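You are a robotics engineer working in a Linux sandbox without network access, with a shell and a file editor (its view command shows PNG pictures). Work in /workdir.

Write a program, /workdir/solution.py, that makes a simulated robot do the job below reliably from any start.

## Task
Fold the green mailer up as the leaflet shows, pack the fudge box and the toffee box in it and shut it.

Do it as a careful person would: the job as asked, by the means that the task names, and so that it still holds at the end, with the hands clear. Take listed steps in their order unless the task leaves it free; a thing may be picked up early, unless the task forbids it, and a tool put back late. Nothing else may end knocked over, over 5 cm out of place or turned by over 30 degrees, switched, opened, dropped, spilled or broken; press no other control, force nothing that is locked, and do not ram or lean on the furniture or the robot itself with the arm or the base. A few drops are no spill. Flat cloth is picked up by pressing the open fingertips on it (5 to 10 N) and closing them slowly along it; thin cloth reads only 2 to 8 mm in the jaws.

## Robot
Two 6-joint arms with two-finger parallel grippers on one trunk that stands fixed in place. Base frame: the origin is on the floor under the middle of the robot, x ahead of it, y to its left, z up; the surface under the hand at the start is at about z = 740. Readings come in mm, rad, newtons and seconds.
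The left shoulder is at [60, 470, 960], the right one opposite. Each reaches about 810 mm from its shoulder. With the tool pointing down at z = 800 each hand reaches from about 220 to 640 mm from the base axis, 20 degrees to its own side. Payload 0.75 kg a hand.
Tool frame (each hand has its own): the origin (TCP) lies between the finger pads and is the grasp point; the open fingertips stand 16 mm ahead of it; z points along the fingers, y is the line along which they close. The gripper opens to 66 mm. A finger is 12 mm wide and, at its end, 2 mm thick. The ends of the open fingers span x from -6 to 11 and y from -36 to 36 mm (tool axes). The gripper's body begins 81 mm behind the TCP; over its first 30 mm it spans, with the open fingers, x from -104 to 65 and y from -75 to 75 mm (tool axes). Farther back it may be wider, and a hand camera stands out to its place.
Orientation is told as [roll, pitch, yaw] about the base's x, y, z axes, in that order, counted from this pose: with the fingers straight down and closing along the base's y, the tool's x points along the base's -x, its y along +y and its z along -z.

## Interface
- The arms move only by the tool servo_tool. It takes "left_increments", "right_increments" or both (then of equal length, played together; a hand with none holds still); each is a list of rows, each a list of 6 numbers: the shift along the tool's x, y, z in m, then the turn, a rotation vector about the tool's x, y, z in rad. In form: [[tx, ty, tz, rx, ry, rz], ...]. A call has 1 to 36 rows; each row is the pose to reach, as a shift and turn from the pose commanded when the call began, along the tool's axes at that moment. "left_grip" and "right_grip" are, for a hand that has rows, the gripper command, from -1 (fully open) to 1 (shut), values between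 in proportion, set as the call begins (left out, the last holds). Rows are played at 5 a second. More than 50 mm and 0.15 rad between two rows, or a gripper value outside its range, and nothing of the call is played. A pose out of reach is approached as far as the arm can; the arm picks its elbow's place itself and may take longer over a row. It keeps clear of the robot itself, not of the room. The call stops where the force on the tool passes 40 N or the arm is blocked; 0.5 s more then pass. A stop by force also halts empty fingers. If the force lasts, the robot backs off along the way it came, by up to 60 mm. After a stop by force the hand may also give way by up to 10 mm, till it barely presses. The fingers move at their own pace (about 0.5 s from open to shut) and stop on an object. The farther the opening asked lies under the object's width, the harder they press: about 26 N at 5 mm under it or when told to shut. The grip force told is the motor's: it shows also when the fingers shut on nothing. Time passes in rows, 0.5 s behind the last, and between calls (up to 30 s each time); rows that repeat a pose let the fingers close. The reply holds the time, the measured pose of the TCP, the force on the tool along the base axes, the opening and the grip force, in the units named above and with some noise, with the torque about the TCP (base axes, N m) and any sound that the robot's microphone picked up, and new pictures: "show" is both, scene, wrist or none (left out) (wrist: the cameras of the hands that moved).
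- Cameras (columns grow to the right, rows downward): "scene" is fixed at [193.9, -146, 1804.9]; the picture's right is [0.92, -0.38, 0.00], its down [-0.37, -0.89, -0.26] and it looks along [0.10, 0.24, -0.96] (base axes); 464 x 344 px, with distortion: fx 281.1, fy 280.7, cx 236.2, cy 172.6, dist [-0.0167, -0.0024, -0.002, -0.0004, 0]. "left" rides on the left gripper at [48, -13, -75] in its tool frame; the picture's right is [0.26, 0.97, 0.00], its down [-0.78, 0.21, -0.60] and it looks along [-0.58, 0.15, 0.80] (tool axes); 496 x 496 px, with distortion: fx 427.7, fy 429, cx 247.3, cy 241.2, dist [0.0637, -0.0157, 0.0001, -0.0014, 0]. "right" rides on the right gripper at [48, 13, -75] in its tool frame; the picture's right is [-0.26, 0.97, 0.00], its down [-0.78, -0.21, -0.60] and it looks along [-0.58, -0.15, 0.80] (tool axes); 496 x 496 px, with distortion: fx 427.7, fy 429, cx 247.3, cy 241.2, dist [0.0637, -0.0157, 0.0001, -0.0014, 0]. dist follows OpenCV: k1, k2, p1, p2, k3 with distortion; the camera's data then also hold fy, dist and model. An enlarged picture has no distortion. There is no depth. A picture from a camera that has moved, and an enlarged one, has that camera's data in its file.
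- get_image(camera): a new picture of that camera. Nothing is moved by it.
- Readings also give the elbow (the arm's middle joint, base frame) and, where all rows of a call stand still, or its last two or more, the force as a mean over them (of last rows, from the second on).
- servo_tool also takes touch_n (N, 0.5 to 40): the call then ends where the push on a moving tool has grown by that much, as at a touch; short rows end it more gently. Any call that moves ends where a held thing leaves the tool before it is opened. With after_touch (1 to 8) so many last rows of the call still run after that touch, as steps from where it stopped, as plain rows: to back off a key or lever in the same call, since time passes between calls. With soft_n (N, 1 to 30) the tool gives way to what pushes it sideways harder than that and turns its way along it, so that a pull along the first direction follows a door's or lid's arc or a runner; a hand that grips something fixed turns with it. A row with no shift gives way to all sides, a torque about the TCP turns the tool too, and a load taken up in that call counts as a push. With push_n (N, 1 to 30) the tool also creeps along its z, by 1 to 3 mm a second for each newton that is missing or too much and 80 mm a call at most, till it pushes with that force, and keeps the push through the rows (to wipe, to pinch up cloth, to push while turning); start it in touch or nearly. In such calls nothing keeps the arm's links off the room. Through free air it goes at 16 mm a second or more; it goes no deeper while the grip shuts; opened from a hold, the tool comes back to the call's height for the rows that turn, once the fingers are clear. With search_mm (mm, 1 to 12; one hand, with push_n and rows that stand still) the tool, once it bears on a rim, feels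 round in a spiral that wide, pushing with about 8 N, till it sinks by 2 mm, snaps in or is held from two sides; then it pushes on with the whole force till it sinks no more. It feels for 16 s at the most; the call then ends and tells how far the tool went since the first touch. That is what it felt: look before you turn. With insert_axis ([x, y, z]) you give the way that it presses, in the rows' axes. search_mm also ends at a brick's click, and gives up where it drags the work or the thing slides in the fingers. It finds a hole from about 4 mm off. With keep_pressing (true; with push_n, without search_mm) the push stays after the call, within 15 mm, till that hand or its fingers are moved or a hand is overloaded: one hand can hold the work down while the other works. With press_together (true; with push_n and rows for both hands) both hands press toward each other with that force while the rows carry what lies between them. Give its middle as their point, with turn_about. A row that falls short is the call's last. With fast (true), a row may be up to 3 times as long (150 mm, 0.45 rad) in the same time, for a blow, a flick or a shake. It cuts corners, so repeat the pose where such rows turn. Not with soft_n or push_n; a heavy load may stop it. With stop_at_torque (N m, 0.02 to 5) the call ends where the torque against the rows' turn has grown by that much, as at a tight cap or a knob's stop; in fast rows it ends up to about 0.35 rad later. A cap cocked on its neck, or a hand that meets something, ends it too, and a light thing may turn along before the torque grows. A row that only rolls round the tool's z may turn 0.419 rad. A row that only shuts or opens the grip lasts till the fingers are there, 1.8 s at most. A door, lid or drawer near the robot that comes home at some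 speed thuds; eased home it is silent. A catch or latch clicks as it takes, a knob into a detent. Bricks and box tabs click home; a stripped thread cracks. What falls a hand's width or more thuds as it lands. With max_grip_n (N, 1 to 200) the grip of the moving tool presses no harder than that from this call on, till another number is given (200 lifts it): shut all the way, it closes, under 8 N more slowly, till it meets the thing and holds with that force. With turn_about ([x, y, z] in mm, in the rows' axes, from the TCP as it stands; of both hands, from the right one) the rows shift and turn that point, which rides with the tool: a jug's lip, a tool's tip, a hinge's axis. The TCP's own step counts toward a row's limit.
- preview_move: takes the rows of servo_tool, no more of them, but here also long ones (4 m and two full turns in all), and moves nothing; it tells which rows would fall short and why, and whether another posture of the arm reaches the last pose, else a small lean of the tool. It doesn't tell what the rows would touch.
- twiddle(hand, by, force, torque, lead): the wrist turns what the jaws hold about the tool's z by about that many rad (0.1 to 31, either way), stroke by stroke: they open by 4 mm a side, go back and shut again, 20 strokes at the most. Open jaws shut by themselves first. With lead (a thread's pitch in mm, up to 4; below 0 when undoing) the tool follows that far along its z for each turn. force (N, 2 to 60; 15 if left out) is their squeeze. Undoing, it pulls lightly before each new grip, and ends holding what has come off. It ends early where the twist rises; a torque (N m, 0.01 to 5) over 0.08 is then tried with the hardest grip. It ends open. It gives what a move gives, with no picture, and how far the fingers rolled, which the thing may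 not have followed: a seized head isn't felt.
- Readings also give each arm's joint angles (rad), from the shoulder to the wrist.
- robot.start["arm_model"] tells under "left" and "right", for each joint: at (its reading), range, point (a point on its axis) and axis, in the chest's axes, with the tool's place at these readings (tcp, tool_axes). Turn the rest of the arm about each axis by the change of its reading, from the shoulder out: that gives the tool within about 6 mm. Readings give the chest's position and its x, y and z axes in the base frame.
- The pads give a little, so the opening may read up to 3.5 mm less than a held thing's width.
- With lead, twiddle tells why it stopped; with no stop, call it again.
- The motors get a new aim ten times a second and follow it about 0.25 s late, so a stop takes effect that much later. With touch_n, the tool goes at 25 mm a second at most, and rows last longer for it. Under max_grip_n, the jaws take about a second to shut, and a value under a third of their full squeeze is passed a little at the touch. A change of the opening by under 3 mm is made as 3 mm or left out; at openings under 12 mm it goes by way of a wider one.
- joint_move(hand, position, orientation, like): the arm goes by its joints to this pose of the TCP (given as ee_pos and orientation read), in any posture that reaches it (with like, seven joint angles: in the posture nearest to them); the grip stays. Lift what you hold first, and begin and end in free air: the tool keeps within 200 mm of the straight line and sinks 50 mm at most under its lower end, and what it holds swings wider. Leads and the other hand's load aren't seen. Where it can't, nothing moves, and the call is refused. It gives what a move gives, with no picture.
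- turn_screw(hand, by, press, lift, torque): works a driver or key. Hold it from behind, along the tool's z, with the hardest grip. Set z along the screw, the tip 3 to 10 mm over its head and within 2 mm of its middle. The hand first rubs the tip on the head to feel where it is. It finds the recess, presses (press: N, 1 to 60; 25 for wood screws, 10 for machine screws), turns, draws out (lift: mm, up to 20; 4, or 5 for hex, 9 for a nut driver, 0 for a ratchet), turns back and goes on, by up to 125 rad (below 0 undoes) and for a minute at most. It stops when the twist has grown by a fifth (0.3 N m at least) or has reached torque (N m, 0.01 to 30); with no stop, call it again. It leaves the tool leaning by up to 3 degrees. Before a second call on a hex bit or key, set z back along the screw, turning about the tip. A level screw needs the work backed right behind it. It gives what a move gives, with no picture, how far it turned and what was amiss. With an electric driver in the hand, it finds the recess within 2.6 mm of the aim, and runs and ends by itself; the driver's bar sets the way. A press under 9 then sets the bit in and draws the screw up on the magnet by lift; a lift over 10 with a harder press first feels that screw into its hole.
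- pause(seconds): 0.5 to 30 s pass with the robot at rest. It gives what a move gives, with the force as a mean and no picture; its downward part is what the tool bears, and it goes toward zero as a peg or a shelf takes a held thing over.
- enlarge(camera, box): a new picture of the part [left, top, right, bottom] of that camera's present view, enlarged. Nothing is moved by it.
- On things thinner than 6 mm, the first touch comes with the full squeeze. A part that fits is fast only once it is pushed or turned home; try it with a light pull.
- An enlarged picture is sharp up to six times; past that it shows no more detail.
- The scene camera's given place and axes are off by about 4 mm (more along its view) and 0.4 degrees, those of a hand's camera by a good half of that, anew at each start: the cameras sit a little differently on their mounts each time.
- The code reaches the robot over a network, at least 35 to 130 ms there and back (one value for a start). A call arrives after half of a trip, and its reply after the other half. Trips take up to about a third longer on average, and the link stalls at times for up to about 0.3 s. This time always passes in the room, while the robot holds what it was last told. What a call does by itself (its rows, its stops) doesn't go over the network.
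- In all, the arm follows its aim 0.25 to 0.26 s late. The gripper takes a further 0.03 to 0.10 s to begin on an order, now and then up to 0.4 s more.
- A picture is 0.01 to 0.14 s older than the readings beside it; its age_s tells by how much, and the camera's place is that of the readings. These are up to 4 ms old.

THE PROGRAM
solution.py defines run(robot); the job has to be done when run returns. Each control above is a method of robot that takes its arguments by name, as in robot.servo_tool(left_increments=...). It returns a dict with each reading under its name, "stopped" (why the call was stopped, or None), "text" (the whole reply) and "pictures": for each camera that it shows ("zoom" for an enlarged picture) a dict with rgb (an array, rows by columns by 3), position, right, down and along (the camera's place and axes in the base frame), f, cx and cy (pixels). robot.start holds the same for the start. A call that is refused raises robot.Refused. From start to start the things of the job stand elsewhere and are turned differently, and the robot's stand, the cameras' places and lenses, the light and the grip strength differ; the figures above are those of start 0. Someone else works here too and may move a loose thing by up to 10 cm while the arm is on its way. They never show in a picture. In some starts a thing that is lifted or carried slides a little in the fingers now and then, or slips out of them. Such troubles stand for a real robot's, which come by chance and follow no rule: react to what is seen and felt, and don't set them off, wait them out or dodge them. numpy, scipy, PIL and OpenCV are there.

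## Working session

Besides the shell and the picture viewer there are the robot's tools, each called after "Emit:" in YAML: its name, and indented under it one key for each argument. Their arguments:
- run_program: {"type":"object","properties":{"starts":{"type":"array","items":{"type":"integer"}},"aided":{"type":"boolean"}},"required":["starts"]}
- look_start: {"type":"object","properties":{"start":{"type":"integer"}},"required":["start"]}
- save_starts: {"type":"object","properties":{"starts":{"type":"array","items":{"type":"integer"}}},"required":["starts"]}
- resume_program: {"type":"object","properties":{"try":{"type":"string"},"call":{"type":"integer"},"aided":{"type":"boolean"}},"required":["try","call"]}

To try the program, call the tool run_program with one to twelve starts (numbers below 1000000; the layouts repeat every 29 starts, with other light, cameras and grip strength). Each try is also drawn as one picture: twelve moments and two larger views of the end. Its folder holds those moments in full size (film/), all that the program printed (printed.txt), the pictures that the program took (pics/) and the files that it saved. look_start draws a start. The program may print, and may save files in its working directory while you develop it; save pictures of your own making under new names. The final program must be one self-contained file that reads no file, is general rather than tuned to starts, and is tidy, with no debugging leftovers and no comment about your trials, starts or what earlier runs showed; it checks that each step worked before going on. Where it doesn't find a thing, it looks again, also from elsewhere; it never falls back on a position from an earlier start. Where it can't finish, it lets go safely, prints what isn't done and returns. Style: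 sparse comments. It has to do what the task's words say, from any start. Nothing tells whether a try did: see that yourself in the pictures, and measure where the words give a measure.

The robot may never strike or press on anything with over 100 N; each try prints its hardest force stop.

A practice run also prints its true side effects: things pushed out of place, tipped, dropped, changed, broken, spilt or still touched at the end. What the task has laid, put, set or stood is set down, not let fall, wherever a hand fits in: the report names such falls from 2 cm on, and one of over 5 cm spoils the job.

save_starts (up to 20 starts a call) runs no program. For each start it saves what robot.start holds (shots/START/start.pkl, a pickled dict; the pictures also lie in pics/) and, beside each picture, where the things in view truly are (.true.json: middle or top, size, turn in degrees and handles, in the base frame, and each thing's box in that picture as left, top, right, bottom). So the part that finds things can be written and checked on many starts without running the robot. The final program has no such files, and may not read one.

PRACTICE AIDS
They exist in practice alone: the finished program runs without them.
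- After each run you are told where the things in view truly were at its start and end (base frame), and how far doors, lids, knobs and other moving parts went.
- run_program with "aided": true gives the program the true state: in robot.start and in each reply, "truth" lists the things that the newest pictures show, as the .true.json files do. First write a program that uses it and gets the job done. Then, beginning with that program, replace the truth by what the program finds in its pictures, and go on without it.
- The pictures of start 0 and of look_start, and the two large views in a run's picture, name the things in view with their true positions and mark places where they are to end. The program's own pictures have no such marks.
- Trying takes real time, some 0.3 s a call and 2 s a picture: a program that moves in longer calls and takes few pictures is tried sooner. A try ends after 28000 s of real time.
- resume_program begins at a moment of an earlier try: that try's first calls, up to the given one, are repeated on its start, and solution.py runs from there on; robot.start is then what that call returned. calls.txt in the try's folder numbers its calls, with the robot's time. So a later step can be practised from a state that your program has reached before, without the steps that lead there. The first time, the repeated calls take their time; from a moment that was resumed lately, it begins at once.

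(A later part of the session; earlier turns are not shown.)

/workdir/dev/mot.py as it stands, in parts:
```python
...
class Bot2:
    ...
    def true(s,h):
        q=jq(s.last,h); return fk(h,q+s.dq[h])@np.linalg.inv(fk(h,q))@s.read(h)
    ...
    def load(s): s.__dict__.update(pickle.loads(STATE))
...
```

```bash
cd /workdir && ls && wc -l src/*.py exp/*.py && cat mk.sh dry.sh lg.sh
```

```text
dev
dry.sh
exp
lg.sh
mk.sh
pics
runs
shots
solution.py
src
start0
   71 src/a_geom.py
  144 src/b_arm.py
   52 src/c_model.py
   21 exp/cal0.py
   85 exp/chk.py
   51 exp/dbg.py
   30 exp/flat0.py
   13 exp/h.py
   12 exp/plot.py
   16 exp/x1.py
   20 exp/x2.py
   19 exp/x3.py
   17 exp/x4.py
   24 exp/x5.py
   18 exp/x6.py
   31 exp/x7.py
  624 total
#!/bin/bash
# mk.sh "exp1 exp2" [run call]
cd /workdir; cat src/*.py exp/dbg.py > solution.py
for e in $1; do cat exp/$e.py >> solution.py; done
if [ -n "$2" ]; then python3 - $2 $3 >> solution.py <<'P'
import sys,pickle,glob
f=open(glob.glob(f'runs/{sys.argv[1]}*/states.pkl')[0],'rb'); n=int(sys.argv[2]); best=None
try:
    while 1:
        s=pickle.load(f)
        if s['n']==n: best=s
except EOFError: pass
assert best
print('STATE=',repr(pickle.dumps(best)))
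P
fi
python3 -c "exec(open('solution.py').read())"
#!/bin/bash
# dry.sh "python code after dry(run)"
cd /tmp; python3 -c "
exec(open('/workdir/solution.py').read()); exec(open('/workdir/exp/chk.py').read())
dry(run); $1"
#!/bin/bash
cat $(ls -d /workdir/runs/* | tail -1)/log.txt | cut -c1-${1:-200}
```

```bash
cd /workdir && cat src/a_geom.py src/b_arm.py src/c_model.py
```

```text
"""Folds a roll-end mailer, packs two sweets boxes in it and shuts it.

Lengths are in mm and angles in degrees, except for joint angles (rad). The mailer's frame has its
origin under the middle of the base, u (x) toward the lid and v (y) to the left.
"""
import cv2
import numpy as np
from scipy.ndimage import map_coordinates
from scipy.optimize import least_squares
from scipy.spatial.transform import Rotation

TABLE = 740.0
DOWN = np.diag([-1.0, 1.0, -1.0])
inv = np.linalg.inv
norm = np.linalg.norm


def sin(a):
    return np.sin(np.radians(a))


def cos(a):
    return np.cos(np.radians(a))


def rot(vector):
    return cv2.Rodrigues(np.asarray(vector, float))[0]


def rotvec(R):
    return Rotation.from_matrix(R).as_rotvec()


def rx(a):
    return rot([np.radians(a), 0, 0])


def ry(a):
    return rot([0, np.radians(a), 0])


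def rz(a):
    return rot([0, 0, np.radians(a)])


def pose(p, R=np.eye(3)):
    T = np.eye(4)
    T[:3, :3], T[:3, 3] = R, p
    return T


def apply(T, points):
    return np.asarray(points, float) @ T[:3, :3].T + T[:3, 3]


def blend(A, B, s):
    return pose(A[:3, 3] * (1 - s) + B[:3, 3] * s, A[:3, :3] @ rot(rotvec(A[:3, :3].T @ B[:3, :3]) * s))


def wrap(a, period=360):
    return (a + period / 2) % period - period / 2


def yaw_of(T):
    return np.degrees(np.arctan2(T[1, 0], T[0, 0]))


def on_table(x, y, yaw):
    return pose([x, y, TABLE], rz(yaw))


UPPER_ARM, FOREARM, HAND, ELBOW_BEND = 305.9, 300.0, 199.7, 0.196
STIFFNESS = np.array([137.0, 270.0, 270.0, 100.0, 120.0, 50.0])
TIP = np.array([1.5, 0.0, 16.0])


def at(p, R, point=TIP):
    """The tool pose that puts a point of the tool at p."""
    return pose(np.asarray(p, float) - R @ point, R)


class Arm:
    """One arm's kinematics, with its calibration and the state of its joints' friction."""

    def __init__(self, name, reply):
        self.name = name
        self.side = 1 if name == "left" else -1
        self.shoulder = np.array([60.0, 470.0 * self.side, 960.0])
        self.offsets = np.zeros(6)
        self.mount = np.eye(4)
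        self.trend = np.zeros(6)
        self.grip = -1.0
        self.read(reply)
        self.command = self.reading
        self.goal = self.pose

    def read(self, reply):
        by_joints = self.fk(np.delete(reply[self.name + "_joint angles"], 2))
        told = Rotation.from_euler("xyz", reply[self.name + "_orientation"]).as_matrix() @ DOWN
        self.reading = pose(reply[self.name + "_ee_pos"], blend(by_joints, pose([0, 0, 0], told), 0.4)[:3, :3])
        self.joints = self.ik(self.reading)
        self.gap = reply[self.name + "_finger_gap"]
        self.force = np.array(reply[self.name + "_force"])

    @property
    def pose(self):
        return self.fk(self.joints + self.offsets)

    def links(self, q):
        waist = rot([0, 0, -self.side * q[0]])
        elbow = self.shoulder + waist @ rot([0, q[1] + ELBOW_BEND, 0]) @ [0, 0, UPPER_ARM]
        fore = waist @ rot([0, q[1] + q[2], 0])
        R = fore @ rot([0, 0, -self.side * q[3]]) @ rot([0, q[4], 0]) @ rot([0, 0, -self.side * q[5]])
        return elbow, elbow + fore[:, 2] * FOREARM, R

    def fk(self, q):
        _, wrist, R = self.links(q)
        return pose(wrist + R[:, 2] * HAND, R)

    def ik(self, T):
        w = T[:3, 3] - T[:3, 2] * HAND - self.shoulder
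        waist = np.arctan2(w[1], w[0])
        bend = np.arccos(np.clip((w @ w - UPPER_ARM**2 - FOREARM**2) / (2 * UPPER_ARM * FOREARM), -1, 1))
        lean = np.arctan2(np.hypot(w[0], w[1]), w[2]) - np.arctan2(
            FOREARM * np.sin(bend), UPPER_ARM + FOREARM * np.cos(bend))
        W = (rot([0, 0, waist]) @ rot([0, lean + bend, 0])).T @ T[:3, :3]
        s = -self.side
        return np.array([s * waist, lean - ELBOW_BEND, bend + ELBOW_BEND, s * np.arctan2(W[1, 2], W[0, 2]),
                         np.arccos(np.clip(W[2, 2], -1, 1)), s * np.arctan2(W[2, 1], -W[2, 0])])

    def lead(self, q):
        """How far the command has to lie ahead of each joint, against sag and friction."""
        elbow, wrist, R = self.links(q)
        outward = rot([0, 0, -self.side * q[0]])[:, 0]
        weighted = 0.9 * elbow + 1.5 * wrist + 0.9 * (wrist + R @ [-10, 0, 75]) - 3.3 * self.shoulder
        load = 9.81e-3 * weighted @ outward
        sag = np.array([0, -0.83 + 0.105 * load, -0.05, 0, 0.1, 0])
        play = np.array([0.16, 0.3 + 0.065 * load, 0.42, 0.2, 0.25, 0.2])
        return np.radians(play * self.trend - sag)

    def command_for(self, target):
        q = self.ik(target) - self.offsets
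        change = wrap(np.degrees(q - self.expected))
        self.trend = np.where(np.abs(change) > 0.05, np.sign(change), self.trend)
        self.expected = np.where(np.abs(change) > 0.05, q, self.expected)
        return self.fk(q + self.lead(q))

    def bearing(self, T, force):
        """The goal at which fingertips that are stopped at pose T exert this force."""
        q, tip = self.ik(T), apply(T, TIP)
        torques = np.array([(apply(self.fk(q + d), TIP) - tip) @ force for d in 1e-3 * np.eye(6)])
        return self.fk(q + torques / STIFFNESS)


class Motion:
    """Moves the hands along true poses in the base frame."""

    def __init__(self, robot):
        self.robot = robot
        self.reply = robot.start
        self.left, self.right = self.arms = Arm("left", robot.start), Arm("right", robot.start)

    def take(self, reply):
        self.reply = reply
        for arm in self.arms:
            arm.read(reply)
        return reply

    def move(self, paths, step=30, turn=7, rest=0, grip=None, **options):
        """paths: {arm: pose or list of poses}. Returns whether the move ran to its end."""
        paths = {arm: p if isinstance(p, list) else [p] for arm, p in paths.items()}
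        if grip is not None:
            for arm in paths:
                arm.grip = grip

        def parts(starts, ends, mm, degrees):
            return int(np.ceil(max(max(norm(ends[a][:3, 3] - starts[a][:3, 3]) / mm,
                                       np.degrees(norm(rotvec(starts[a][:3, :3].T @ ends[a][:3, :3]))) / degrees, 0.5)
                                   for a in paths) - 1e-6))

        for arm in paths:
            arm.expected = arm.joints
        goals, commands, rows = {a: a.goal for a in paths}, {a: a.command for a in paths}, []
        for i in range(max(map(len, paths.values()))):
            ends = {a: p[min(i, len(p) - 1)] for a, p in paths.items()}
            n = parts(goals, ends, step, turn)
            for j in range(n):
                new = {a: a.command_for(blend(goals[a], ends[a], (j + 1) / n)) for a in paths}
                m = parts(commands, new, 49, 8.5)
                rows += [{a: blend(commands[a], new[a], (k + 1) / m) for a in paths} for k in range(m)]
                commands = new
            goals = ends
        rows += [commands] * rest
        for first in range(0, len(rows), 36):
            chunk, arguments = rows[first:first + 36], dict(options)
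            for arm in paths:
                steps = [inv(arm.command) @ row[arm] for row in chunk]
                arguments[arm.name + "_increments"] = [[*(T[:3, 3] / 1000), *rotvec(T[:3, :3])] for T in steps]
                arguments[arm.name + "_grip"] = arm.grip
            stopped = self.take(self.robot.servo_tool(**arguments))["stopped"]
            for arm in paths:
                arm.command, arm.goal = (arm.reading, arm.pose) if stopped else (chunk[-1][arm], goals[arm])
            if stopped:
                return False
        return True

    def settle(self, *arms, within=2.0, tries=2):
        """Brings hands that stand in free air onto their goals."""
        for _ in range(tries):
            off = {arm: arm.goal for arm in arms if norm(apply(arm.pose, TIP) - apply(arm.goal, TIP)) > within}
            if not off:
                break
            self.move(off, rest=1)


CARD = 2.6
FRONT_U, BACK_U, LID_U, TUCK_U = -66.5, 66.5, 135.6, 265.1
EAR_V, OUTER_V, TOP_V, INNER_V, WING_V = 105.0, 108.3, 177.4, 184.2, 96.8


def mirrored(half):
    return half + [(u, -v) for u, v in half[::-1] if v]


def make_panels():
    """name: (parent, a point of the crease, its axis, outline), all in the flat blank."""
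    panels = {
        "base": (None, None, None, mirrored([(BACK_U, OUTER_V), (FRONT_U, OUTER_V)])),
        "front": ("base", (FRONT_U, 0), (0, 1), mirrored(
            [(FRONT_U, 105.3), (-135.3, 105.3), (-135.3, 11), (-127.5, 7.8), (-124.3, 0)])),
        "back": ("base", (BACK_U, 0), (0, -1), mirrored([(LID_U, 105.3), (BACK_U, 105.3)])),
        "lid": ("back", (LID_U, 0), (0, -1), mirrored([(TUCK_U, 97.5), (LID_U, 97.5)])),
        "tuck": ("lid", (TUCK_U, 0), (0, -1), mirrored(
            [(327.3, 72), (325.8, 79.7), (321.4, 86.1), (315, 90.5), (307.3, 92), (TUCK_U, 92)])),
    }
    ear = [(133, EAR_V), (130.6, 142), (117.2, 166.9), (73.2, 166.9), (69.6, 163.4), (69.6, EAR_V)]
    for s, side in ((1, "left"), (-1, "right")):
        for name, parent, v, outline in (
                ("front ear", "front", EAR_V, [(-u, v) for u, v in ear]),
                ("back ear", "back", EAR_V, ear),
                ("outer", "base", OUTER_V, [(67.8, OUTER_V), (67.8, TOP_V), (-67.8, TOP_V), (-67.8, OUTER_V)]),
                ("top", side + " outer", TOP_V, [(63.7, TOP_V), (63.4, INNER_V), (-63.4, INNER_V), (-63.7, TOP_V)]),
                ("inner", side + " top", INNER_V, [
                    (63.4, INNER_V), (60.7, 250.5), (47, 250.5), (45, 253.3), (25, 253.3), (23, 250.5), (-23, 250.5),
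                    (-25, 253.3), (-45, 253.3), (-47, 250.5), (-60.7, 250.5), (-63.4, INNER_V)]),
                ("wing", "lid", WING_V, [
                    (257.9, WING_V), (236.9, 156.4), (192.5, 156.4), (177.8, 147), (163.6, 136.4), (153, 126.7),
                    (144.5, 116.6), (139.4, 106.7), (137.4, WING_V)])):
            panels[f"{side} {name}"] = (parent, (0, s * v), (s, 0), [(u, s * w) for u, w in outline])
    return panels


PANELS = make_panels()


def unfold(angles):
    """Where each panel is carried by the given crease angles, in the mailer's frame."""
    frames = {}
    for name, (parent, point, axis, _) in PANELS.items():
        if parent is None:
            frames[name] = np.eye(4)
        else:
            R, p = rot(np.radians(angles.get(name, 0.0)) * np.array([*axis, 0])), np.array([*point, CARD / 2])
            frames[name] = frames[parent] @ pose(p - R @ p, R)
    return frames
```

```bash
cd /workdir && for f in dbg h flat0 cal0 chk x5 x7; do echo "#### $f"; cat exp/$f.py; done; cat dev/mont.py dev/cam.py; ls runs | tail -12
```

```text
#### dbg
import pickle, time
def f1(a): return np.round(np.asarray(a,float),1).tolist()
class Tap:
    def __init__(s,r): s._r=r; s.n=0; s.start=r.start; s.Refused=r.Refused; s.out=open('log.txt','w')
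    def __getattr__(s,k):
        f=getattr(s._r,k)
        def g(**a):
            r=f(**a); s.n+=1
            x=[l for l in r['text'].split('\n') if not l.startswith(('t:','left_','right_','chest','left joints','right joints','stops so far'))]
            if x and k not in('get_image','enlarge'): log(f'>>',' / '.join(x)[:230])
            return r
        return g
def log(*a): print(f'#{TAP.n}',*a,file=TAP.out,flush=True)
def tap(r):
    global TAP; TAP=Tap(r); return TAP
def say(arm,tag='',M=np.eye(4),pt=TIP):
    I=inv(M); p=apply(I@arm.pose,pt)
    log(tag,arm.name[0],'tip',f1(p),'err',f1(p-apply(I@arm.goal,pt)),'F',np.round(arm.force).astype(int).tolist(),'gap',arm.gap)
def things(r):
    t=r['truth']; t=t['things'] if isinstance(t,dict) else t
    return {x['name'].replace('green mailer','').strip():x for x in t}
def true_pose(T):
    m=T.get('')
    if not m: return None
    return on_table(*m['centre'][:2],m['yaw']+90)
def truth(tag='',r=None):
    T=things(r or TAP.get_image(camera='scene'))
    def a(n): return '%d'%round(T[n]['now']) if n in T else '-'
    m=T.get('')
    log(tag,(m['centre'],m['yaw']+90,m.get('tilt')) if m else '', 'F',a('front wall'),'B',a('back wall'),'lid',a('lid'),'tk',a('tuck flap'),*[f"|{d[0].upper()} fe {a(d+' front ear')} be {a(d+' back ear')} w {a(d+' outer wall')},{a(d+' wall top')},{a(d+' inner wall')} wg {a(d+' lid wing')}" for d in ('left','right')])
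    return T
def mark(b,tag=''):
    st={k:v for k,v in b.__dict__.items() if k not in('robot','reply','left','right','arms')}
    with open('states.pkl','ab') as f: pickle.dump(dict(n=TAP.n,st=st,arms=[a.__dict__ for a in b.arms]),f)
    log('MARK',tag,'t',b.reply['t'])
def resume(b):
    s=pickle.loads(STATE); b.__dict__.update(s['st']); TAP.n=s['n']
    for a,d in zip(b.arms,s['arms']): a.__dict__.update(d)
    if DRY: DRY.cur=[a.command for a in b.arms]; DRY.M=b.M
DRY=None
def expect(M=None,follow=None,**ang):
    if DRY is None: return
    if M is not None: DRY.M=M
    DRY.follow=follow
    DRY.ang.update({k.replace('_',' '):v for k,v in ang.items()})
def note(*a):
    if DRY is not None: print('--',*a,len(DRY.poses))
def tr(tag,cams=('scene',)):
    T={}
    for c in cams: T.update(things(TAP.get_image(camera=c)))
    return truth(tag,{'truth':list(T.values())})
#### h
MIRROR=np.diag([1.,-1,1,1])
def hand(yaw,tilt=0,toward=90): return rz(toward)@ry(tilt)@rz(yaw-toward)@DOWN
def own(b,arm,T): return b.M@(T if arm.side>0 else MIRROR@T@MIRROR)
def go(b,paths,**k): return b.move({a:[own(b,a,T) for T in (p if isinstance(p,list) else [p])] for a,p in paths.items()},**k)
def on(panel,u,v,z,R,**ang): return unfold({k.replace('_',' '):x for k,x in ang.items()})[panel]@at([u,v,z],R)
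def hold(b,arm,u,v,R,n=14,z=CARD):
    go(b,{arm:[at([u,v,z+20],R),at([u,v,z+6],R)]},grip=1); go(b,{arm:at([u,v,z-1.5],R)},step=4,rest=1); say(arm,'landed',b.M); b.move({arm:arm.bearing(arm.pose,[0,0,0 if DRY else -n])},rest=1); say(arm,'holds',b.M)
def unhold(b,arm,up=25):
    b.move({arm:[arm.pose,pose([0,0,up])@arm.pose]},step=10)

def push(b,arm,T,F):
    F=np.array(F,float)*[1,arm.side,1]
    return own(b,arm,T) if DRY else arm.bearing(own(b,arm,T),b.M[:3,:3]@F)
#### flat0
HALF=[(327.3,0),(327.3,72),(325.8,79.7),(321.4,86.1),(315,90.5),(307.3,92),(265.1,92),(265.1,97.5),(257.9,97.5),(236.9,156.4),(192.5,156.4),(177.8,147),(163.6,136.4),(153,126.7),(144.5,116.6),(139.4,106.7),(137.4,97.5),(135,97.5),(135,105.3),(133,105.3),(130.6,142),(117.2,166.9),(73.2,166.9),(69.6,163.4),(69.6,105.3),(67.3,105.3),(67.8,112),(67.8,177.6),(63.7,177.6),(60.7,250.5),(-60.7,250.5),(-63.7,177.6),(-67.8,177.6),(-67.8,112),(-67.3,105.3),(-69.6,105.3),(-69.6,163.4),(-73.2,166.9),(-117.2,166.9),(-130.6,142),(-133,105.3),(-135.3,105.3),(-135.3,11),(-127.5,7.8),(-124.3,0)]
def blank_sdf(k=2):
    m=np.zeros((700*k,700*k),np.uint8)
    def fill(P,c): cv2.fillPoly(m,[np.round(((np.array(P)+[250,350])[:,::-1]*k)*16).astype(np.int32)],c,shift=4)
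    fill(HALF+[(u,-v) for u,v in HALF[::-1]],1)
    for a in (1,-1):
        for b in (1,-1): fill([(21.4*a,99.4*b),(48.4*a,99.4*b),(48.4*a,103.6*b),(21.4*a,103.6*b)],0)
    d=cv2.distanceTransform(1-m,cv2.DIST_L2,0)-cv2.distanceTransform(m,cv2.DIST_L2,0)
    return (d-0.5*np.sign(d)+0.5)/k
def rays(p,uv):
    uv=np.asarray(uv,float).reshape(-1,2)
    K=np.array([[p['f'],0,p['cx']],[0,p.get('fy',p['f']),p['cy']],[0,0,1]])
    xy=cv2.undistortPoints(uv[:,None],K,np.asarray(p.get('dist',np.zeros(5)),float))[:,0]
    return np.c_[xy,np.ones(len(xy))]
def camT(p):
    U,_,V=np.linalg.svd(np.stack([p['right'],p['down'],p['along']],1)); return pose(p['position'],U@V)
from scipy.ndimage import map_coordinates
from scipy.optimize import least_squares
SDF=blank_sdf()
def edge_rays(p,most=500):
    im=cv2.GaussianBlur(p['rgb'],(0,0),0.8).astype(float); s=im.sum(2)+20
    g=(im[...,1]-im[...,0])/s; G=(g>0.04).astype(np.uint8)
    wood=((im[...,0]-im[...,2])/s>0.05)&(g<0)
    e=(G>0)&(cv2.erode(G,np.ones((3,3)))==0)&(cv2.dilate(wood.astype(np.uint8),np.ones((5,5)))>0)
    y,x=np.nonzero(e); k=max(1,len(x)//most)
    return rays(p,np.c_[x,y][::k])
def flat_res(C,r,sc):
    d=r@C[:3,:3].T; P=C[:3,3]+d*((2.2-C[2,3])/d[:,2])[:,None]
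    f=map_coordinates(SDF,[(P[:,0]+250)*2,(P[:,1]+350)*2],order=1,mode='nearest')+0.3
    return np.sign(f)*np.sqrt(np.log1p((f/sc)**2))*sc
#### cal0
exec_flat=1
def calibrate0(b,M):
    V=[]
    for p,R in (([0,150,110],DOWN),([90,200,90],rz(50)@DOWN),([20,170,100],rx(-40)@DOWN),([120,140,120],rz(-60)@rx(-10)@DOWN),([-20,190,100],rz(15)@rx(-35)@ry(20)@DOWN),([160,130,130],ry(-15)@DOWN)):
        T=pose(p,R); S=np.diag([1,-1,1,1.])
        b.move({b.left:M@T,b.right:M@S@T@S},step=40,turn=8,rest=1,show='wrist')
        for i,a in enumerate(b.arms):
            pic=b.reply['pictures'][a.name]; V.append((i,a.joints,inv(a.reading)@camT(pic),edge_rays(pic,250)))
    sig=np.r_[10,10,3,[1,1,1,2,2,4,2,2,2,.3,.3,.3]*2]
    def res(z,sc):
        I=inv(M@pose([z[0],z[1],0],rz(z[2]))); out=[z/sig*sc*.7]
        for i,q,X,e in V:
            y=z[3+12*i:15+12*i]
            out.append(flat_res(I@b.arms[i].fk(q+np.radians(y[:6]))@X@pose(y[6:9],rot(np.radians(y[9:]))),e,sc))
        return np.concatenate(out)
    z=np.zeros(27)
    for sc in (15,6,2,1): o=least_squares(res,z,args=(sc,),max_nfev=25,x_scale=sig); z=o.x
    log('cal',f1(z[:3]),f1(z[3:15]),f1(z[15:]),round(np.median(np.abs(o.fun)),2))
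    for i,a in enumerate(b.arms):
        y=z[3+12*i:15+12*i]; a.offsets=np.radians(y[:6]); a.mount=pose(y[6:9],rot(np.radians(y[9:]))); a.goal=a.pose
    return M@pose([z[0],z[1],0],rz(z[2]))
#### chk
def _box(x,y,z,d=9):
    g=[np.linspace(a,b,max(2,int(abs(b-a)/d)+2)) for a,b in (x,y,z)]
    P=np.stack(np.meshgrid(*g,indexing='ij'),-1); m=np.zeros(P.shape[:3],bool)
    m[[0,-1]]=m[:,[0,-1]]=m[:,:,[0,-1]]=True
    return P[m]
_BODY={'rail':_box((-22,22),(-76,76),(-110,-78)),'big':_box((-115,-60),(-26,26),(-145,-90)),'body':_box((-60,36),(-35,35),(-200,-110),14)}
def hand_points(side,gap):
    F=[]
    for z in np.r_[16:-20:-2.5,-20:-79:-5]:
        t=min(1,(16-z)/68)
        for s in (1,-1):
            for x in np.linspace(-4-24*t,7+21*t,3+int(5*t)):
                for y in (0,.5,1): F.append([x,s*(gap/2+y*(2+25*t)),z])
    return dict(_BODY,finger=np.array(F),cam=_box((36,60),(-13*side-18,-13*side+18),(-87,-63),6))
def _sdf(o):
    m=np.zeros((900,900),np.uint8); cv2.fillPoly(m,[np.round((np.array(o)+[400,450])[:,::-1]*16).astype(np.int32)],1,shift=4)
    return cv2.distanceTransform(1-m,cv2.DIST_L2,5)
_SD={n:_sdf(p[3]) for n,p in PANELS.items()}
def clear(arm,T,gap,M,ang,other=None):
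    out={}; Fr=unfold(ang)
    for part,P in hand_points(arm.side,gap).items():
        W=apply(T,P); out[part,'table']=W[:,2].min()-TABLE
        out[part,'plate']=np.hypot(np.maximum(W[:,0]-182,0),np.maximum(W[:,2]-832,0)).min()
        for n in PANELS:
            Q=apply(inv(M@Fr[n]),W); i=np.clip(np.round(Q[:,:2]+[400,450]).astype(int),0,899)
            out[part,n]=np.hypot(_SD[n][i[:,0],i[:,1]],np.maximum(np.abs(Q[:,2]-CARD/2)-CARD/2,0)).min()
        if other is not None: out[part,'hand']=other.query(W)[0].min()
    return out
class Dry:
    class Refused(Exception): pass
    def __init__(s,start):
        s.start=dict(start); s.arms=[Arm(h,start) for h in ('left','right')]; s.t=0; s.M=on_table(290,0,0); s.ang={}; s.gap=[66,66]; s.n=0; s.near=12; s.follow=None
        s.cur=[a.reading for a in s.arms]; s.poses=[]
    def reply(s):
        r=dict(stopped=None,text='',t=round(s.t,1),pictures={},truth=[])
        for a,T,g in zip(s.arms,s.cur,s.gap):
            r[a.name+'_ee_pos']=T[:3,3]; r[a.name+'_orientation']=Rotation.from_matrix(T[:3,:3]@DOWN.T).as_euler('xyz')
            r[a.name+'_joint angles']=np.insert(a.ik(T),2,0); r[a.name+'_finger_gap']=g; r[a.name+'_force']=[0,0,0]
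        return r
    def get_image(s,**k): s.n+=1; return s.reply()
    pause=enlarge=get_image
    def servo_tool(s,**k):
        from scipy.spatial import cKDTree
        s.n+=1; base=list(s.cur); N=len(k.get('left_increments') or k['right_increments']); s.t+=N/5+.5; worst={}; notes=set()
        for j in range(N):
            old=list(s.cur)
            for i,a in enumerate(s.arms):
                if a.name+'_increments' in k:
                    r=np.array(k[a.name+'_increments'][j]); s.cur[i]=base[i]@pose(r[:3]*1000,rot(r[3:])); s.gap[i]=33*(1-k[a.name+'_grip'])
            ang=dict(s.ang)
            if s.follow: ang.update(s.follow(s.cur))
            s.poses.append((list(s.cur),list(s.gap),s.M,ang))
            for i,a in enumerate(s.arms):
                if a.name+'_increments' not in k and not s.follow: continue
                q=a.ik(s.cur[i]); o=s.arms[1-i]
                if norm(a.fk(q)[:3,3]-s.cur[i][:3,3])>.5 or q[2]<.3: notes.add(f'{a.name[0]} REACH')
                for jj,(lo,hi) in enumerate([(-3,3),(-1.8,1.2),(0,3.05),(-3,3),(.15,2.17),(-3,3)]):
                    if not lo<q[jj]<hi: notes.add(f'{a.name[0]} LIMIT q{jj}')
                if np.abs(q-a.ik(old[i])).max()>.45: notes.add(f'{a.name[0]} JUMP')
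                e,w,_=o.links(o.ik(s.cur[1-i]))
                tree=cKDTree(apply(s.cur[1-i],np.vstack(list(hand_points(o.side,s.gap[1-i]).values()))))
                for key,d in clear(a,s.cur[i],s.gap[i],s.M,ang,tree).items():
                    key=(a.name[0],)+key; worst[key]=min(worst.get(key,99),d)
        x=[f'{h}.{p}~{n.replace("left ","L").replace("right ","R")}:{d:.0f}' for (h,p,n),d in worst.items() if d<(s.near if p!='finger' or n in('hand','plate') else 3)]
        if x or notes: print(s.n,*sorted(notes),*x)
        return s.reply()
def dry(fn,start=11):
    Arm.lead=lambda self,q:np.zeros(6)
    global DRY
    DRY=Dry(pickle.load(open(f'/workdir/shots/{start}/start.pkl','rb'))); fn(DRY); print('time',DRY.t,'calls',DRY.n)
def draw(idx,views=((-60,25),(0,0),(90,0),(0,90)),sc=.62):
    rows=[]
    for k in idx:
        cur,gap,M,ang=DRY.poses[k]; Fr=unfold(ang); ims=[]
        for az,el in views:
            im=np.full((300,380,3),255,np.uint8); V=ry(-el)@rz(-az)
            def px(P): Q=(P-M[:3,3]-[0,0,90])@V.T; return np.c_[190-Q[:,1]*sc,170-Q[:,2]*sc].astype(np.int32)
            cv2.polylines(im,[px(np.array([[182,-500,740],[182,-500,832],[182,500,832],[182,500,740.]]))],True,(0,0,0))
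            for i,a in enumerate(DRY.arms):
                for part,P in hand_points(a.side,gap[i]).items():
                    for x,y in px(apply(cur[i],P)): cv2.circle(im,(int(x),int(y)),0,[(200,90,0),(0,60,220)][i])
            for n,p in PANELS.items(): cv2.polylines(im,[px(apply(M@Fr[n],np.c_[p[3],np.ones(len(p[3]))]))],True,(0,120,0))
            cv2.putText(im,f'{k}',(2,12),0,.4,(0,0,0)); ims.append(im)
        rows.append(np.hstack(ims))
    cv2.imwrite('/workdir/pics/z.png',np.vstack(rows))
#### x5
def run(robot):
    b=Motion(tap(robot)); L,R=b.arms; resume(b)
    def Q(a,r,t=0,dz=0): return at([212,WING_V+r*cos(a),1.3+r*sin(a)+dz],hand(0,t))
    go(b,{L:Q(0,65,0,40)})
    hold(b,R,190,70,hand(-30,20,110))
    go(b,{L:Q(0,67,0,8)}); say(L,'',b.M)
    go(b,{L:[Q(0,66,0,-1.3),Q(0,61,0,-1.3)]},step=3,rest=1); say(L,'',b.M)
    b.move({L:push(b,L,Q(0,61,0,-1.3),[0,-7,-1])},step=4,rest=1); say(L,'in',b.M); tr('in',('scene','left'))
    def A(a):
        f=7-a/15; return push(b,L,Q(a,61,a/2,-1.3),[0,-f*cos(a),-f*sin(a)])
    b.move({L:[A(a) for a in (2,4,7,10,15,20,25,30)]},step=4); say(L,'arc',b.M); tr('arc',('scene','left'))
    b.move({L:[A(a) for a in range(35,70,5)]},step=4); say(L,'arc',b.M); tr('arc',('scene','left'))
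    go(b,{L:[Q(55,75,35,10),Q(30,95,45,5)]},step=10); tr('free',('scene','left'))
    mark(b,'wing')
    unhold(b,R); hold(b,R,-10,30,hand(-90,15,90))
    def W(bb,e,r=30,phi=0): return on('left wing',212,WING_V+r,1.3,rz(-phi)@rx(-90)@DOWN,back=bb,left_wing=e)
    expect(left_wing=25)
    go(b,{L:W(1,35,70)},grip=-0.2); b.settle(L)
    go(b,{L:W(1,35)}); say(L,'',b.M); tr('astride',('scene','left'))
    go(b,{L:W(1,35)},grip=1,rest=4); say(L,'',b.M); tr('gripped',('scene','left'))
    for bb in (10,20,40,60):
        e=np.interp(bb,[0,40],[35,0]); expect(back=bb,left_wing=e)
        go(b,{L:W(bb,e)},step=12); say(L,'',b.M); tr(f'b={bb}')
    mark(b,'b60')
#### x7
def w(tag,pt):
    T=things(TAP.get_image(camera='left'))
    p=apply(inv(B.M)@B.left.pose,pt)
    log(tag,'wing',T.get('left lid wing',{}).get('now'),'tip',f1(p),'F',np.round(B.left.force).tolist())
def refind(b):
    T=things(TAP.get_image(camera='scene')); Fl={'left lid wing':(202,122),'right lid wing':(202,-122)}
    P=[];Q=[]
    for n,x in T.items():
        if n in REF and 'pivot' in x and abs(x['now'])<2: P.append(REF[n]); Q.append(x['pivot'][:2])
    P,Q=np.array(P),np.array(Q); a,c=P-P.mean(0),Q-Q.mean(0)
    y=np.degrees(np.arctan2((a[:,0]*c[:,1]-a[:,1]*c[:,0]).sum(),(a*c).sum())); t=Q.mean(0)-rz(y)[:2,:2]@P.mean(0)
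    b.M=on_table(*t,y)
REF={'front wall':(-66.5,0),'back wall':(66.5,0),'lid':(135.6,0),'tuck flap':(265.1,0)}
for s,n in ((1,'left'),(-1,'right')): REF.update({n+' outer wall':(0,108.3*s),n+' wall top':(0,177.4*s),n+' inner wall':(0,184.2*s),n+' front ear':(-101.3*1,105*s),n+' back ear':(101.3,105*s)})
def run(robot):
    global B
    B=b=Motion(tap(robot)); L,R=b.arms; resume(b)
    M0=b.M; refind(b); log('check',f1((inv(M0)@b.M)[:2,3]),f1(yaw_of(inv(M0)@b.M)))
    go(b,{L:at([212,190,50],DOWN)})
    hold(b,R,205,60,hand(-30,20,110),20)
    for rep in range(3):
      for name,t,gap,f,pre in (('A',8,66,8,0),('B',8,66,0,11),('C',22,0,10,0),('D',22,0,0,12)):
        pt=TIP+[0,33 if gap else -2,0]; z0=(2 if gap else 4)*sin(t)-.7
        Q=lambda v,z:at([212,v,z],hand(0,t),pt)
        P=lambda z:push(b,L,Q(156.4-pre-z*z/120,z0+z),[0,-f,0])
        go(b,{L:[Q(168,20),Q(165,7)]},grip=1-gap/33)
        go(b,{L:[Q(162,z0),Q(156,z0)]},step=3); a=f1(apply(inv(b.M)@L.pose,pt))
        b.move({L:P(0)},step=4); c=f1(apply(inv(b.M)@L.pose,pt))
        b.move({L:[P(3),P(7),P(12)]},step=5); w(f'{name} {a} {c}',pt)
        go(b,{L:Q(172,15)},step=8); refind(b)
    log('moved',f1((inv(M0)@b.M)[:2,3]),f1(yaw_of(inv(M0)@b.M)))
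import sys,glob,cv2,numpy as np
# mont.py run pattern cols scale [crop x0,y0,x1,y1] [sel a:b:c]
run,pat,cols,sc=sys.argv[1],sys.argv[2],int(sys.argv[3]),float(sys.argv[4])
d=sorted(glob.glob(f'/workdir/runs/{run}*'))[-1]
fs=sorted(f for p in pat.split(',') for f in glob.glob(f'{d}/pics/*{p}.png'))
if len(sys.argv)>6:
    a=sys.argv[6]
    fs=fs[slice(*[int(x) if x else None for x in a.split(':')])] if ':' in a else [fs[int(x)] for x in a.split(',')]
ims=[]
for f in fs:
    im=cv2.imread(f)
    if len(sys.argv)>5 and sys.argv[5]!='-':
        x0,y0,x1,y1=map(int,sys.argv[5].split(',')); im=im[y0:y1,x0:x1]
    im=np.clip(255*(im/255)**.75,0,255).astype(np.uint8)
    im=cv2.resize(im,None,fx=sc,fy=sc,interpolation=cv2.INTER_CUBIC if sc>1 else cv2.INTER_AREA)
    if ims and im.shape!=ims[0].shape: im=cv2.resize(im,ims[0].shape[1::-1],interpolation=cv2.INTER_AREA)
    cv2.putText(im,f.split('/')[-1][:-4],(3,14),0,.5,(0,255,255),1); ims.append(im)
while len(ims)%cols: ims.append(ims[0]*0)
cv2.imwrite('/workdir/pics/z.png',np.vstack([np.hstack(ims[i:i+cols]) for i in range(0,len(ims),cols)]))
import numpy as np, cv2, json, pickle
def proj(p, P):
    P=np.asarray(P,float); d=P-np.asarray(p['position'])
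    z=d@np.asarray(p['along']); x=d@np.asarray(p['right'])/z; y=d@np.asarray(p['down'])/z
    if 'dist' in p:
        k1,k2,p1,p2,k3=p['dist']; r2=x*x+y*y; s=1+k1*r2+k2*r2*r2+k3*r2**3
        x,y=x*s+2*p1*x*y+p2*(r2+2*x*x), y*s+p1*(r2+2*y*y)+2*p2*x*y
    return np.stack([p['f']*x+p['cx'],p.get('fy',p['f'])*y+p['cy']],-1)
def ortho(p,z,xr=(0,900),yr=(-700,700),s=2.0):
    X,Y=np.meshgrid(np.arange(xr[1],xr[0],-s),np.arange(yr[1],yr[0],-s),indexing='ij')
    uv=proj(p,np.stack([X,Y,np.full_like(X,z)],-1)).astype(np.float32)
    return cv2.remap(p['rgb'],uv[...,0],uv[...,1],cv2.INTER_CUBIC)
def load(path):
    p=json.load(open(path.replace('.png','.json'))); p['rgb']=cv2.imread(path)[...,::-1].copy()
    for k in ('position','right','down','along'): p[k]=np.array(p[k])
    return p
def start(i): return pickle.load(open(f'/workdir/shots/{i}/start.pkl','rb'))
013_start16
014_start11
015_start16
015_start3
016_start11
017_start11
018_start11
019_start16
020_start16
021_start16
022_start16
023_start16
```

View /workdir/start0/pics/000_scene.png

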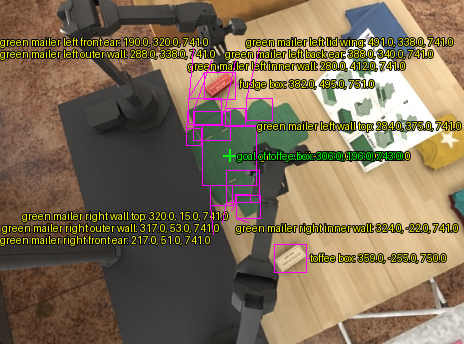

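```bash
cd /workdir && python3 -c "
import json
t=json.load(open('shots/16/pics/000_scene.true.json'))
t=t['things'] if isinstance(t,dict) else t
for x in t: print(json.dumps(x)[:420])
" | head -12; cat exp/x6.py; cat runs/023_start16/log.txt | cut -c1-170 | head -8
```

```text
{"name": "green mailer", "centre": [292.0, -4.0, 741.0], "size": [216.0, 133.0, 3.0], "yaw": -86.0, "tilt": 0, "foot_top_z": [740.0, 743.0], "box": [176, 152, 240, 227]}
{"name": "fudge box", "centre": [381.0, 320.0, 751.0], "size": [120.0, 52.0, 22.0], "yaw": -11.0, "tilt": 0, "foot_top_z": [740.0, 762.0], "box": [161, 95, 200, 112]}
{"name": "green mailer inside", "top": [296.0, -3.0, 743.0], "size": [172.0, 106.0], "yaw": -86.0}
{"name": "toffee box", "centre": [325.0, -384.0, 750.0], "size": [105.0, 48.0, 20.0], "yaw": -127.0, "tilt": 0, "foot_top_z": [740.0, 760.0], "box": [285, 264, 302, 300]}
{"name": "green mailer left outer wall", "centre": [283.0, 139.0, 741.0], "moves": "turns", "axis": [1.0, 0.06, 0.0], "pivot": [285.0, 104.0, 741.0], "now": 0.0, "shut_open": [90.0, 0.0], "box": [164, 136, 209, 176]}
{"name": "green mailer left back ear", "centre": [383.0, 137.0, 741.0], "handles": [[377.0, 161.0, 741.0]], "moves": "turns", "axis": [1.0, 0.06, 0.0], "pivot": [387.0, 107.0, 741.0], "now": 0.0, "shut_open": [90.0, 0.0], "box": [200, 129, 225, 152]}
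{"name": "green mailer left wall top", "centre": [280.0, 177.0, 741.0], "moves": "turns", "axis": [1.0, 0.06, 0.0], "pivot": [281.0, 173.0, 741.0], "now": 0.0, "shut_open": [90.0, 0.0], "box": [163, 135, 195, 159]}
{"name": "green mailer left inner wall", "centre": [278.0, 214.0, 741.0], "handles": [[277.0, 240.0, 741.0]], "moves": "turns", "axis": [1.0, 0.06, 0.0], "pivot": [280.0, 180.0, 741.0], "now": 0.0, "shut_open": [90.0, 0.0], "box": [152, 122, 194, 158]}
{"name": "green mailer left front ear", "centre": [184.0, 125.0, 741.0], "handles": [[186.0, 150.0, 741.0]], "moves": "turns", "axis": [1.0, 0.06, 0.0], "pivot": [184.0, 95.0, 741.0], "now": -0.0, "shut_open": [90.0, 0.0], "box": [157, 163, 176, 183]}
{"name": "green mailer back wall", "centre": [392.0, 3.0, 741.0], "moves": "turns", "axis": [0.06, -1.0, 0.0], "pivot": [358.0, 0.0, 741.0], "now": -0.0, "shut_open": [90.0, 0.0], "box": [210, 140, 249, 180]}
{"name": "green mailer left lid wing", "centre": [485.0, 131.0, 741.0], "handles": [[497.0, 158.0, 741.0]], "moves": "turns", "axis": [1.0, 0.06, 0.0], "pivot": [484.0, 105.0, 741.0], "now": 0.0, "shut_open": [90.0, 0.0], "box": [226, 112, 256, 141]}
{"name": "green mailer right wall top", "centre": [303.0, -184.0, 741.0], "moves": "turns", "axis": [-1.0, -0.06, 0.0], "pivot": [302.0, -181.0, 741.0], "now": 0.0, "shut_open": [90.0, 0.0], "box": [232, 237, 241, 246]}
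def run(robot):
    b=Motion(tap(robot)); L,R=b.arms; rng=np.random.default_rng(0)
    M=true_pose(truth('start',robot.start))
    M=b.M=calibrate0(b,M); log('M',f1(M[:3,3]),f1(yaw_of(M)))
    go(b,{a:at([50,140,50],hand(0,10)) for a in b.arms},grip=1)
    mark(b,'cal'); D=[]; F=[]
    def rec(X,tag): X.append([(tag,a.ik(a.command),a.joints,a.ik(a.goal)-a.offsets,a.trend.copy(),np.r_[a.force,b.reply[a.name+'_ft_torque']],apply(a.pose,TIP)-apply(a.goal,TIP)) for a in b.arms])
    for i in range(24):
        p=[rng.uniform(20,200),rng.uniform(130,250),rng.uniform(25,80)]; Rm=hand(rng.uniform(-60,20),rng.uniform(0,30))
        go(b,{a:at(p,Rm) for a in b.arms},rest=1); rec(F,0)
        for k in (1,2): b.move({a:a.goal for a in b.arms},rest=1); rec(F,k)
        go(b,{a:at(np.array(p)-[0,0,12],Rm) for a in b.arms},step=6,rest=1); rec(F,3)
    for p,Rm in (([130,230],hand(0)),([170,200],hand(-60,25))):
        go(b,{a:[at([*p,40],Rm),at([*p,12],Rm)] for a in b.arms})
        for d in ([0,0,-2],[0,0,-5],[0,0,-8],[0,0,-11],[3,0,-11],[6,0,-11],[0,0,-11],[-6,0,-11],[0,3,-11],[0,6,-11],[0,-3,-11],[0,-6,-11]):
            go(b,{a:at(np.r_[p,0]+d,Rm) for a in b.arms},step=4,rest=3); rec(D,d)
        go(b,{a:at([*p,40],Rm) for a in b.arms})
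    pickle.dump((F,D),open('D.pkl','wb'))
#8 check [-0.7, -0.0] -0.3
#11 landed r tip [205.9, -58.7, 4.1] err [0.9, 1.3, 3.0] F [1, 0, 6] gap 0.0
#12 holds r tip [205.6, -59.2, 3.7] err [16.2, 12.5, 34.7] F [11, 9, 21] gap 0.0
#17 A [212.3, 158.4, -0.2] [215.2, 156.4, 2.1] wing 12.8 tip [214.9, 155.1, 12.7] F [2.0, 8.0, -4.0]
#24 B [212.6, 158.1, -0.2] [214.9, 157.0, -0.6] wing 4.6 tip [215.6, 156.3, 4.4] F [-3.0, 11.0, -5.0]
#31 C [212.8, 157.6, 0.6] [215.5, 156.6, 1.2] wing 0.6 tip [203.8, 137.1, 18.6] F [0.0, 1.0, -5.0]
#38 D [213.1, 157.8, 0.6] [216.1, 156.4, 0.5] wing 5.6 tip [216.3, 156.1, 5.9] F [-1.0, 9.0, -6.0]
#45 A [213.1, 158.4, -0.5] [214.9, 157.3, 0.5] wing 11.6 tip [215.1, 156.3, 11.8] F [2.0, 9.0, -6.0]
```

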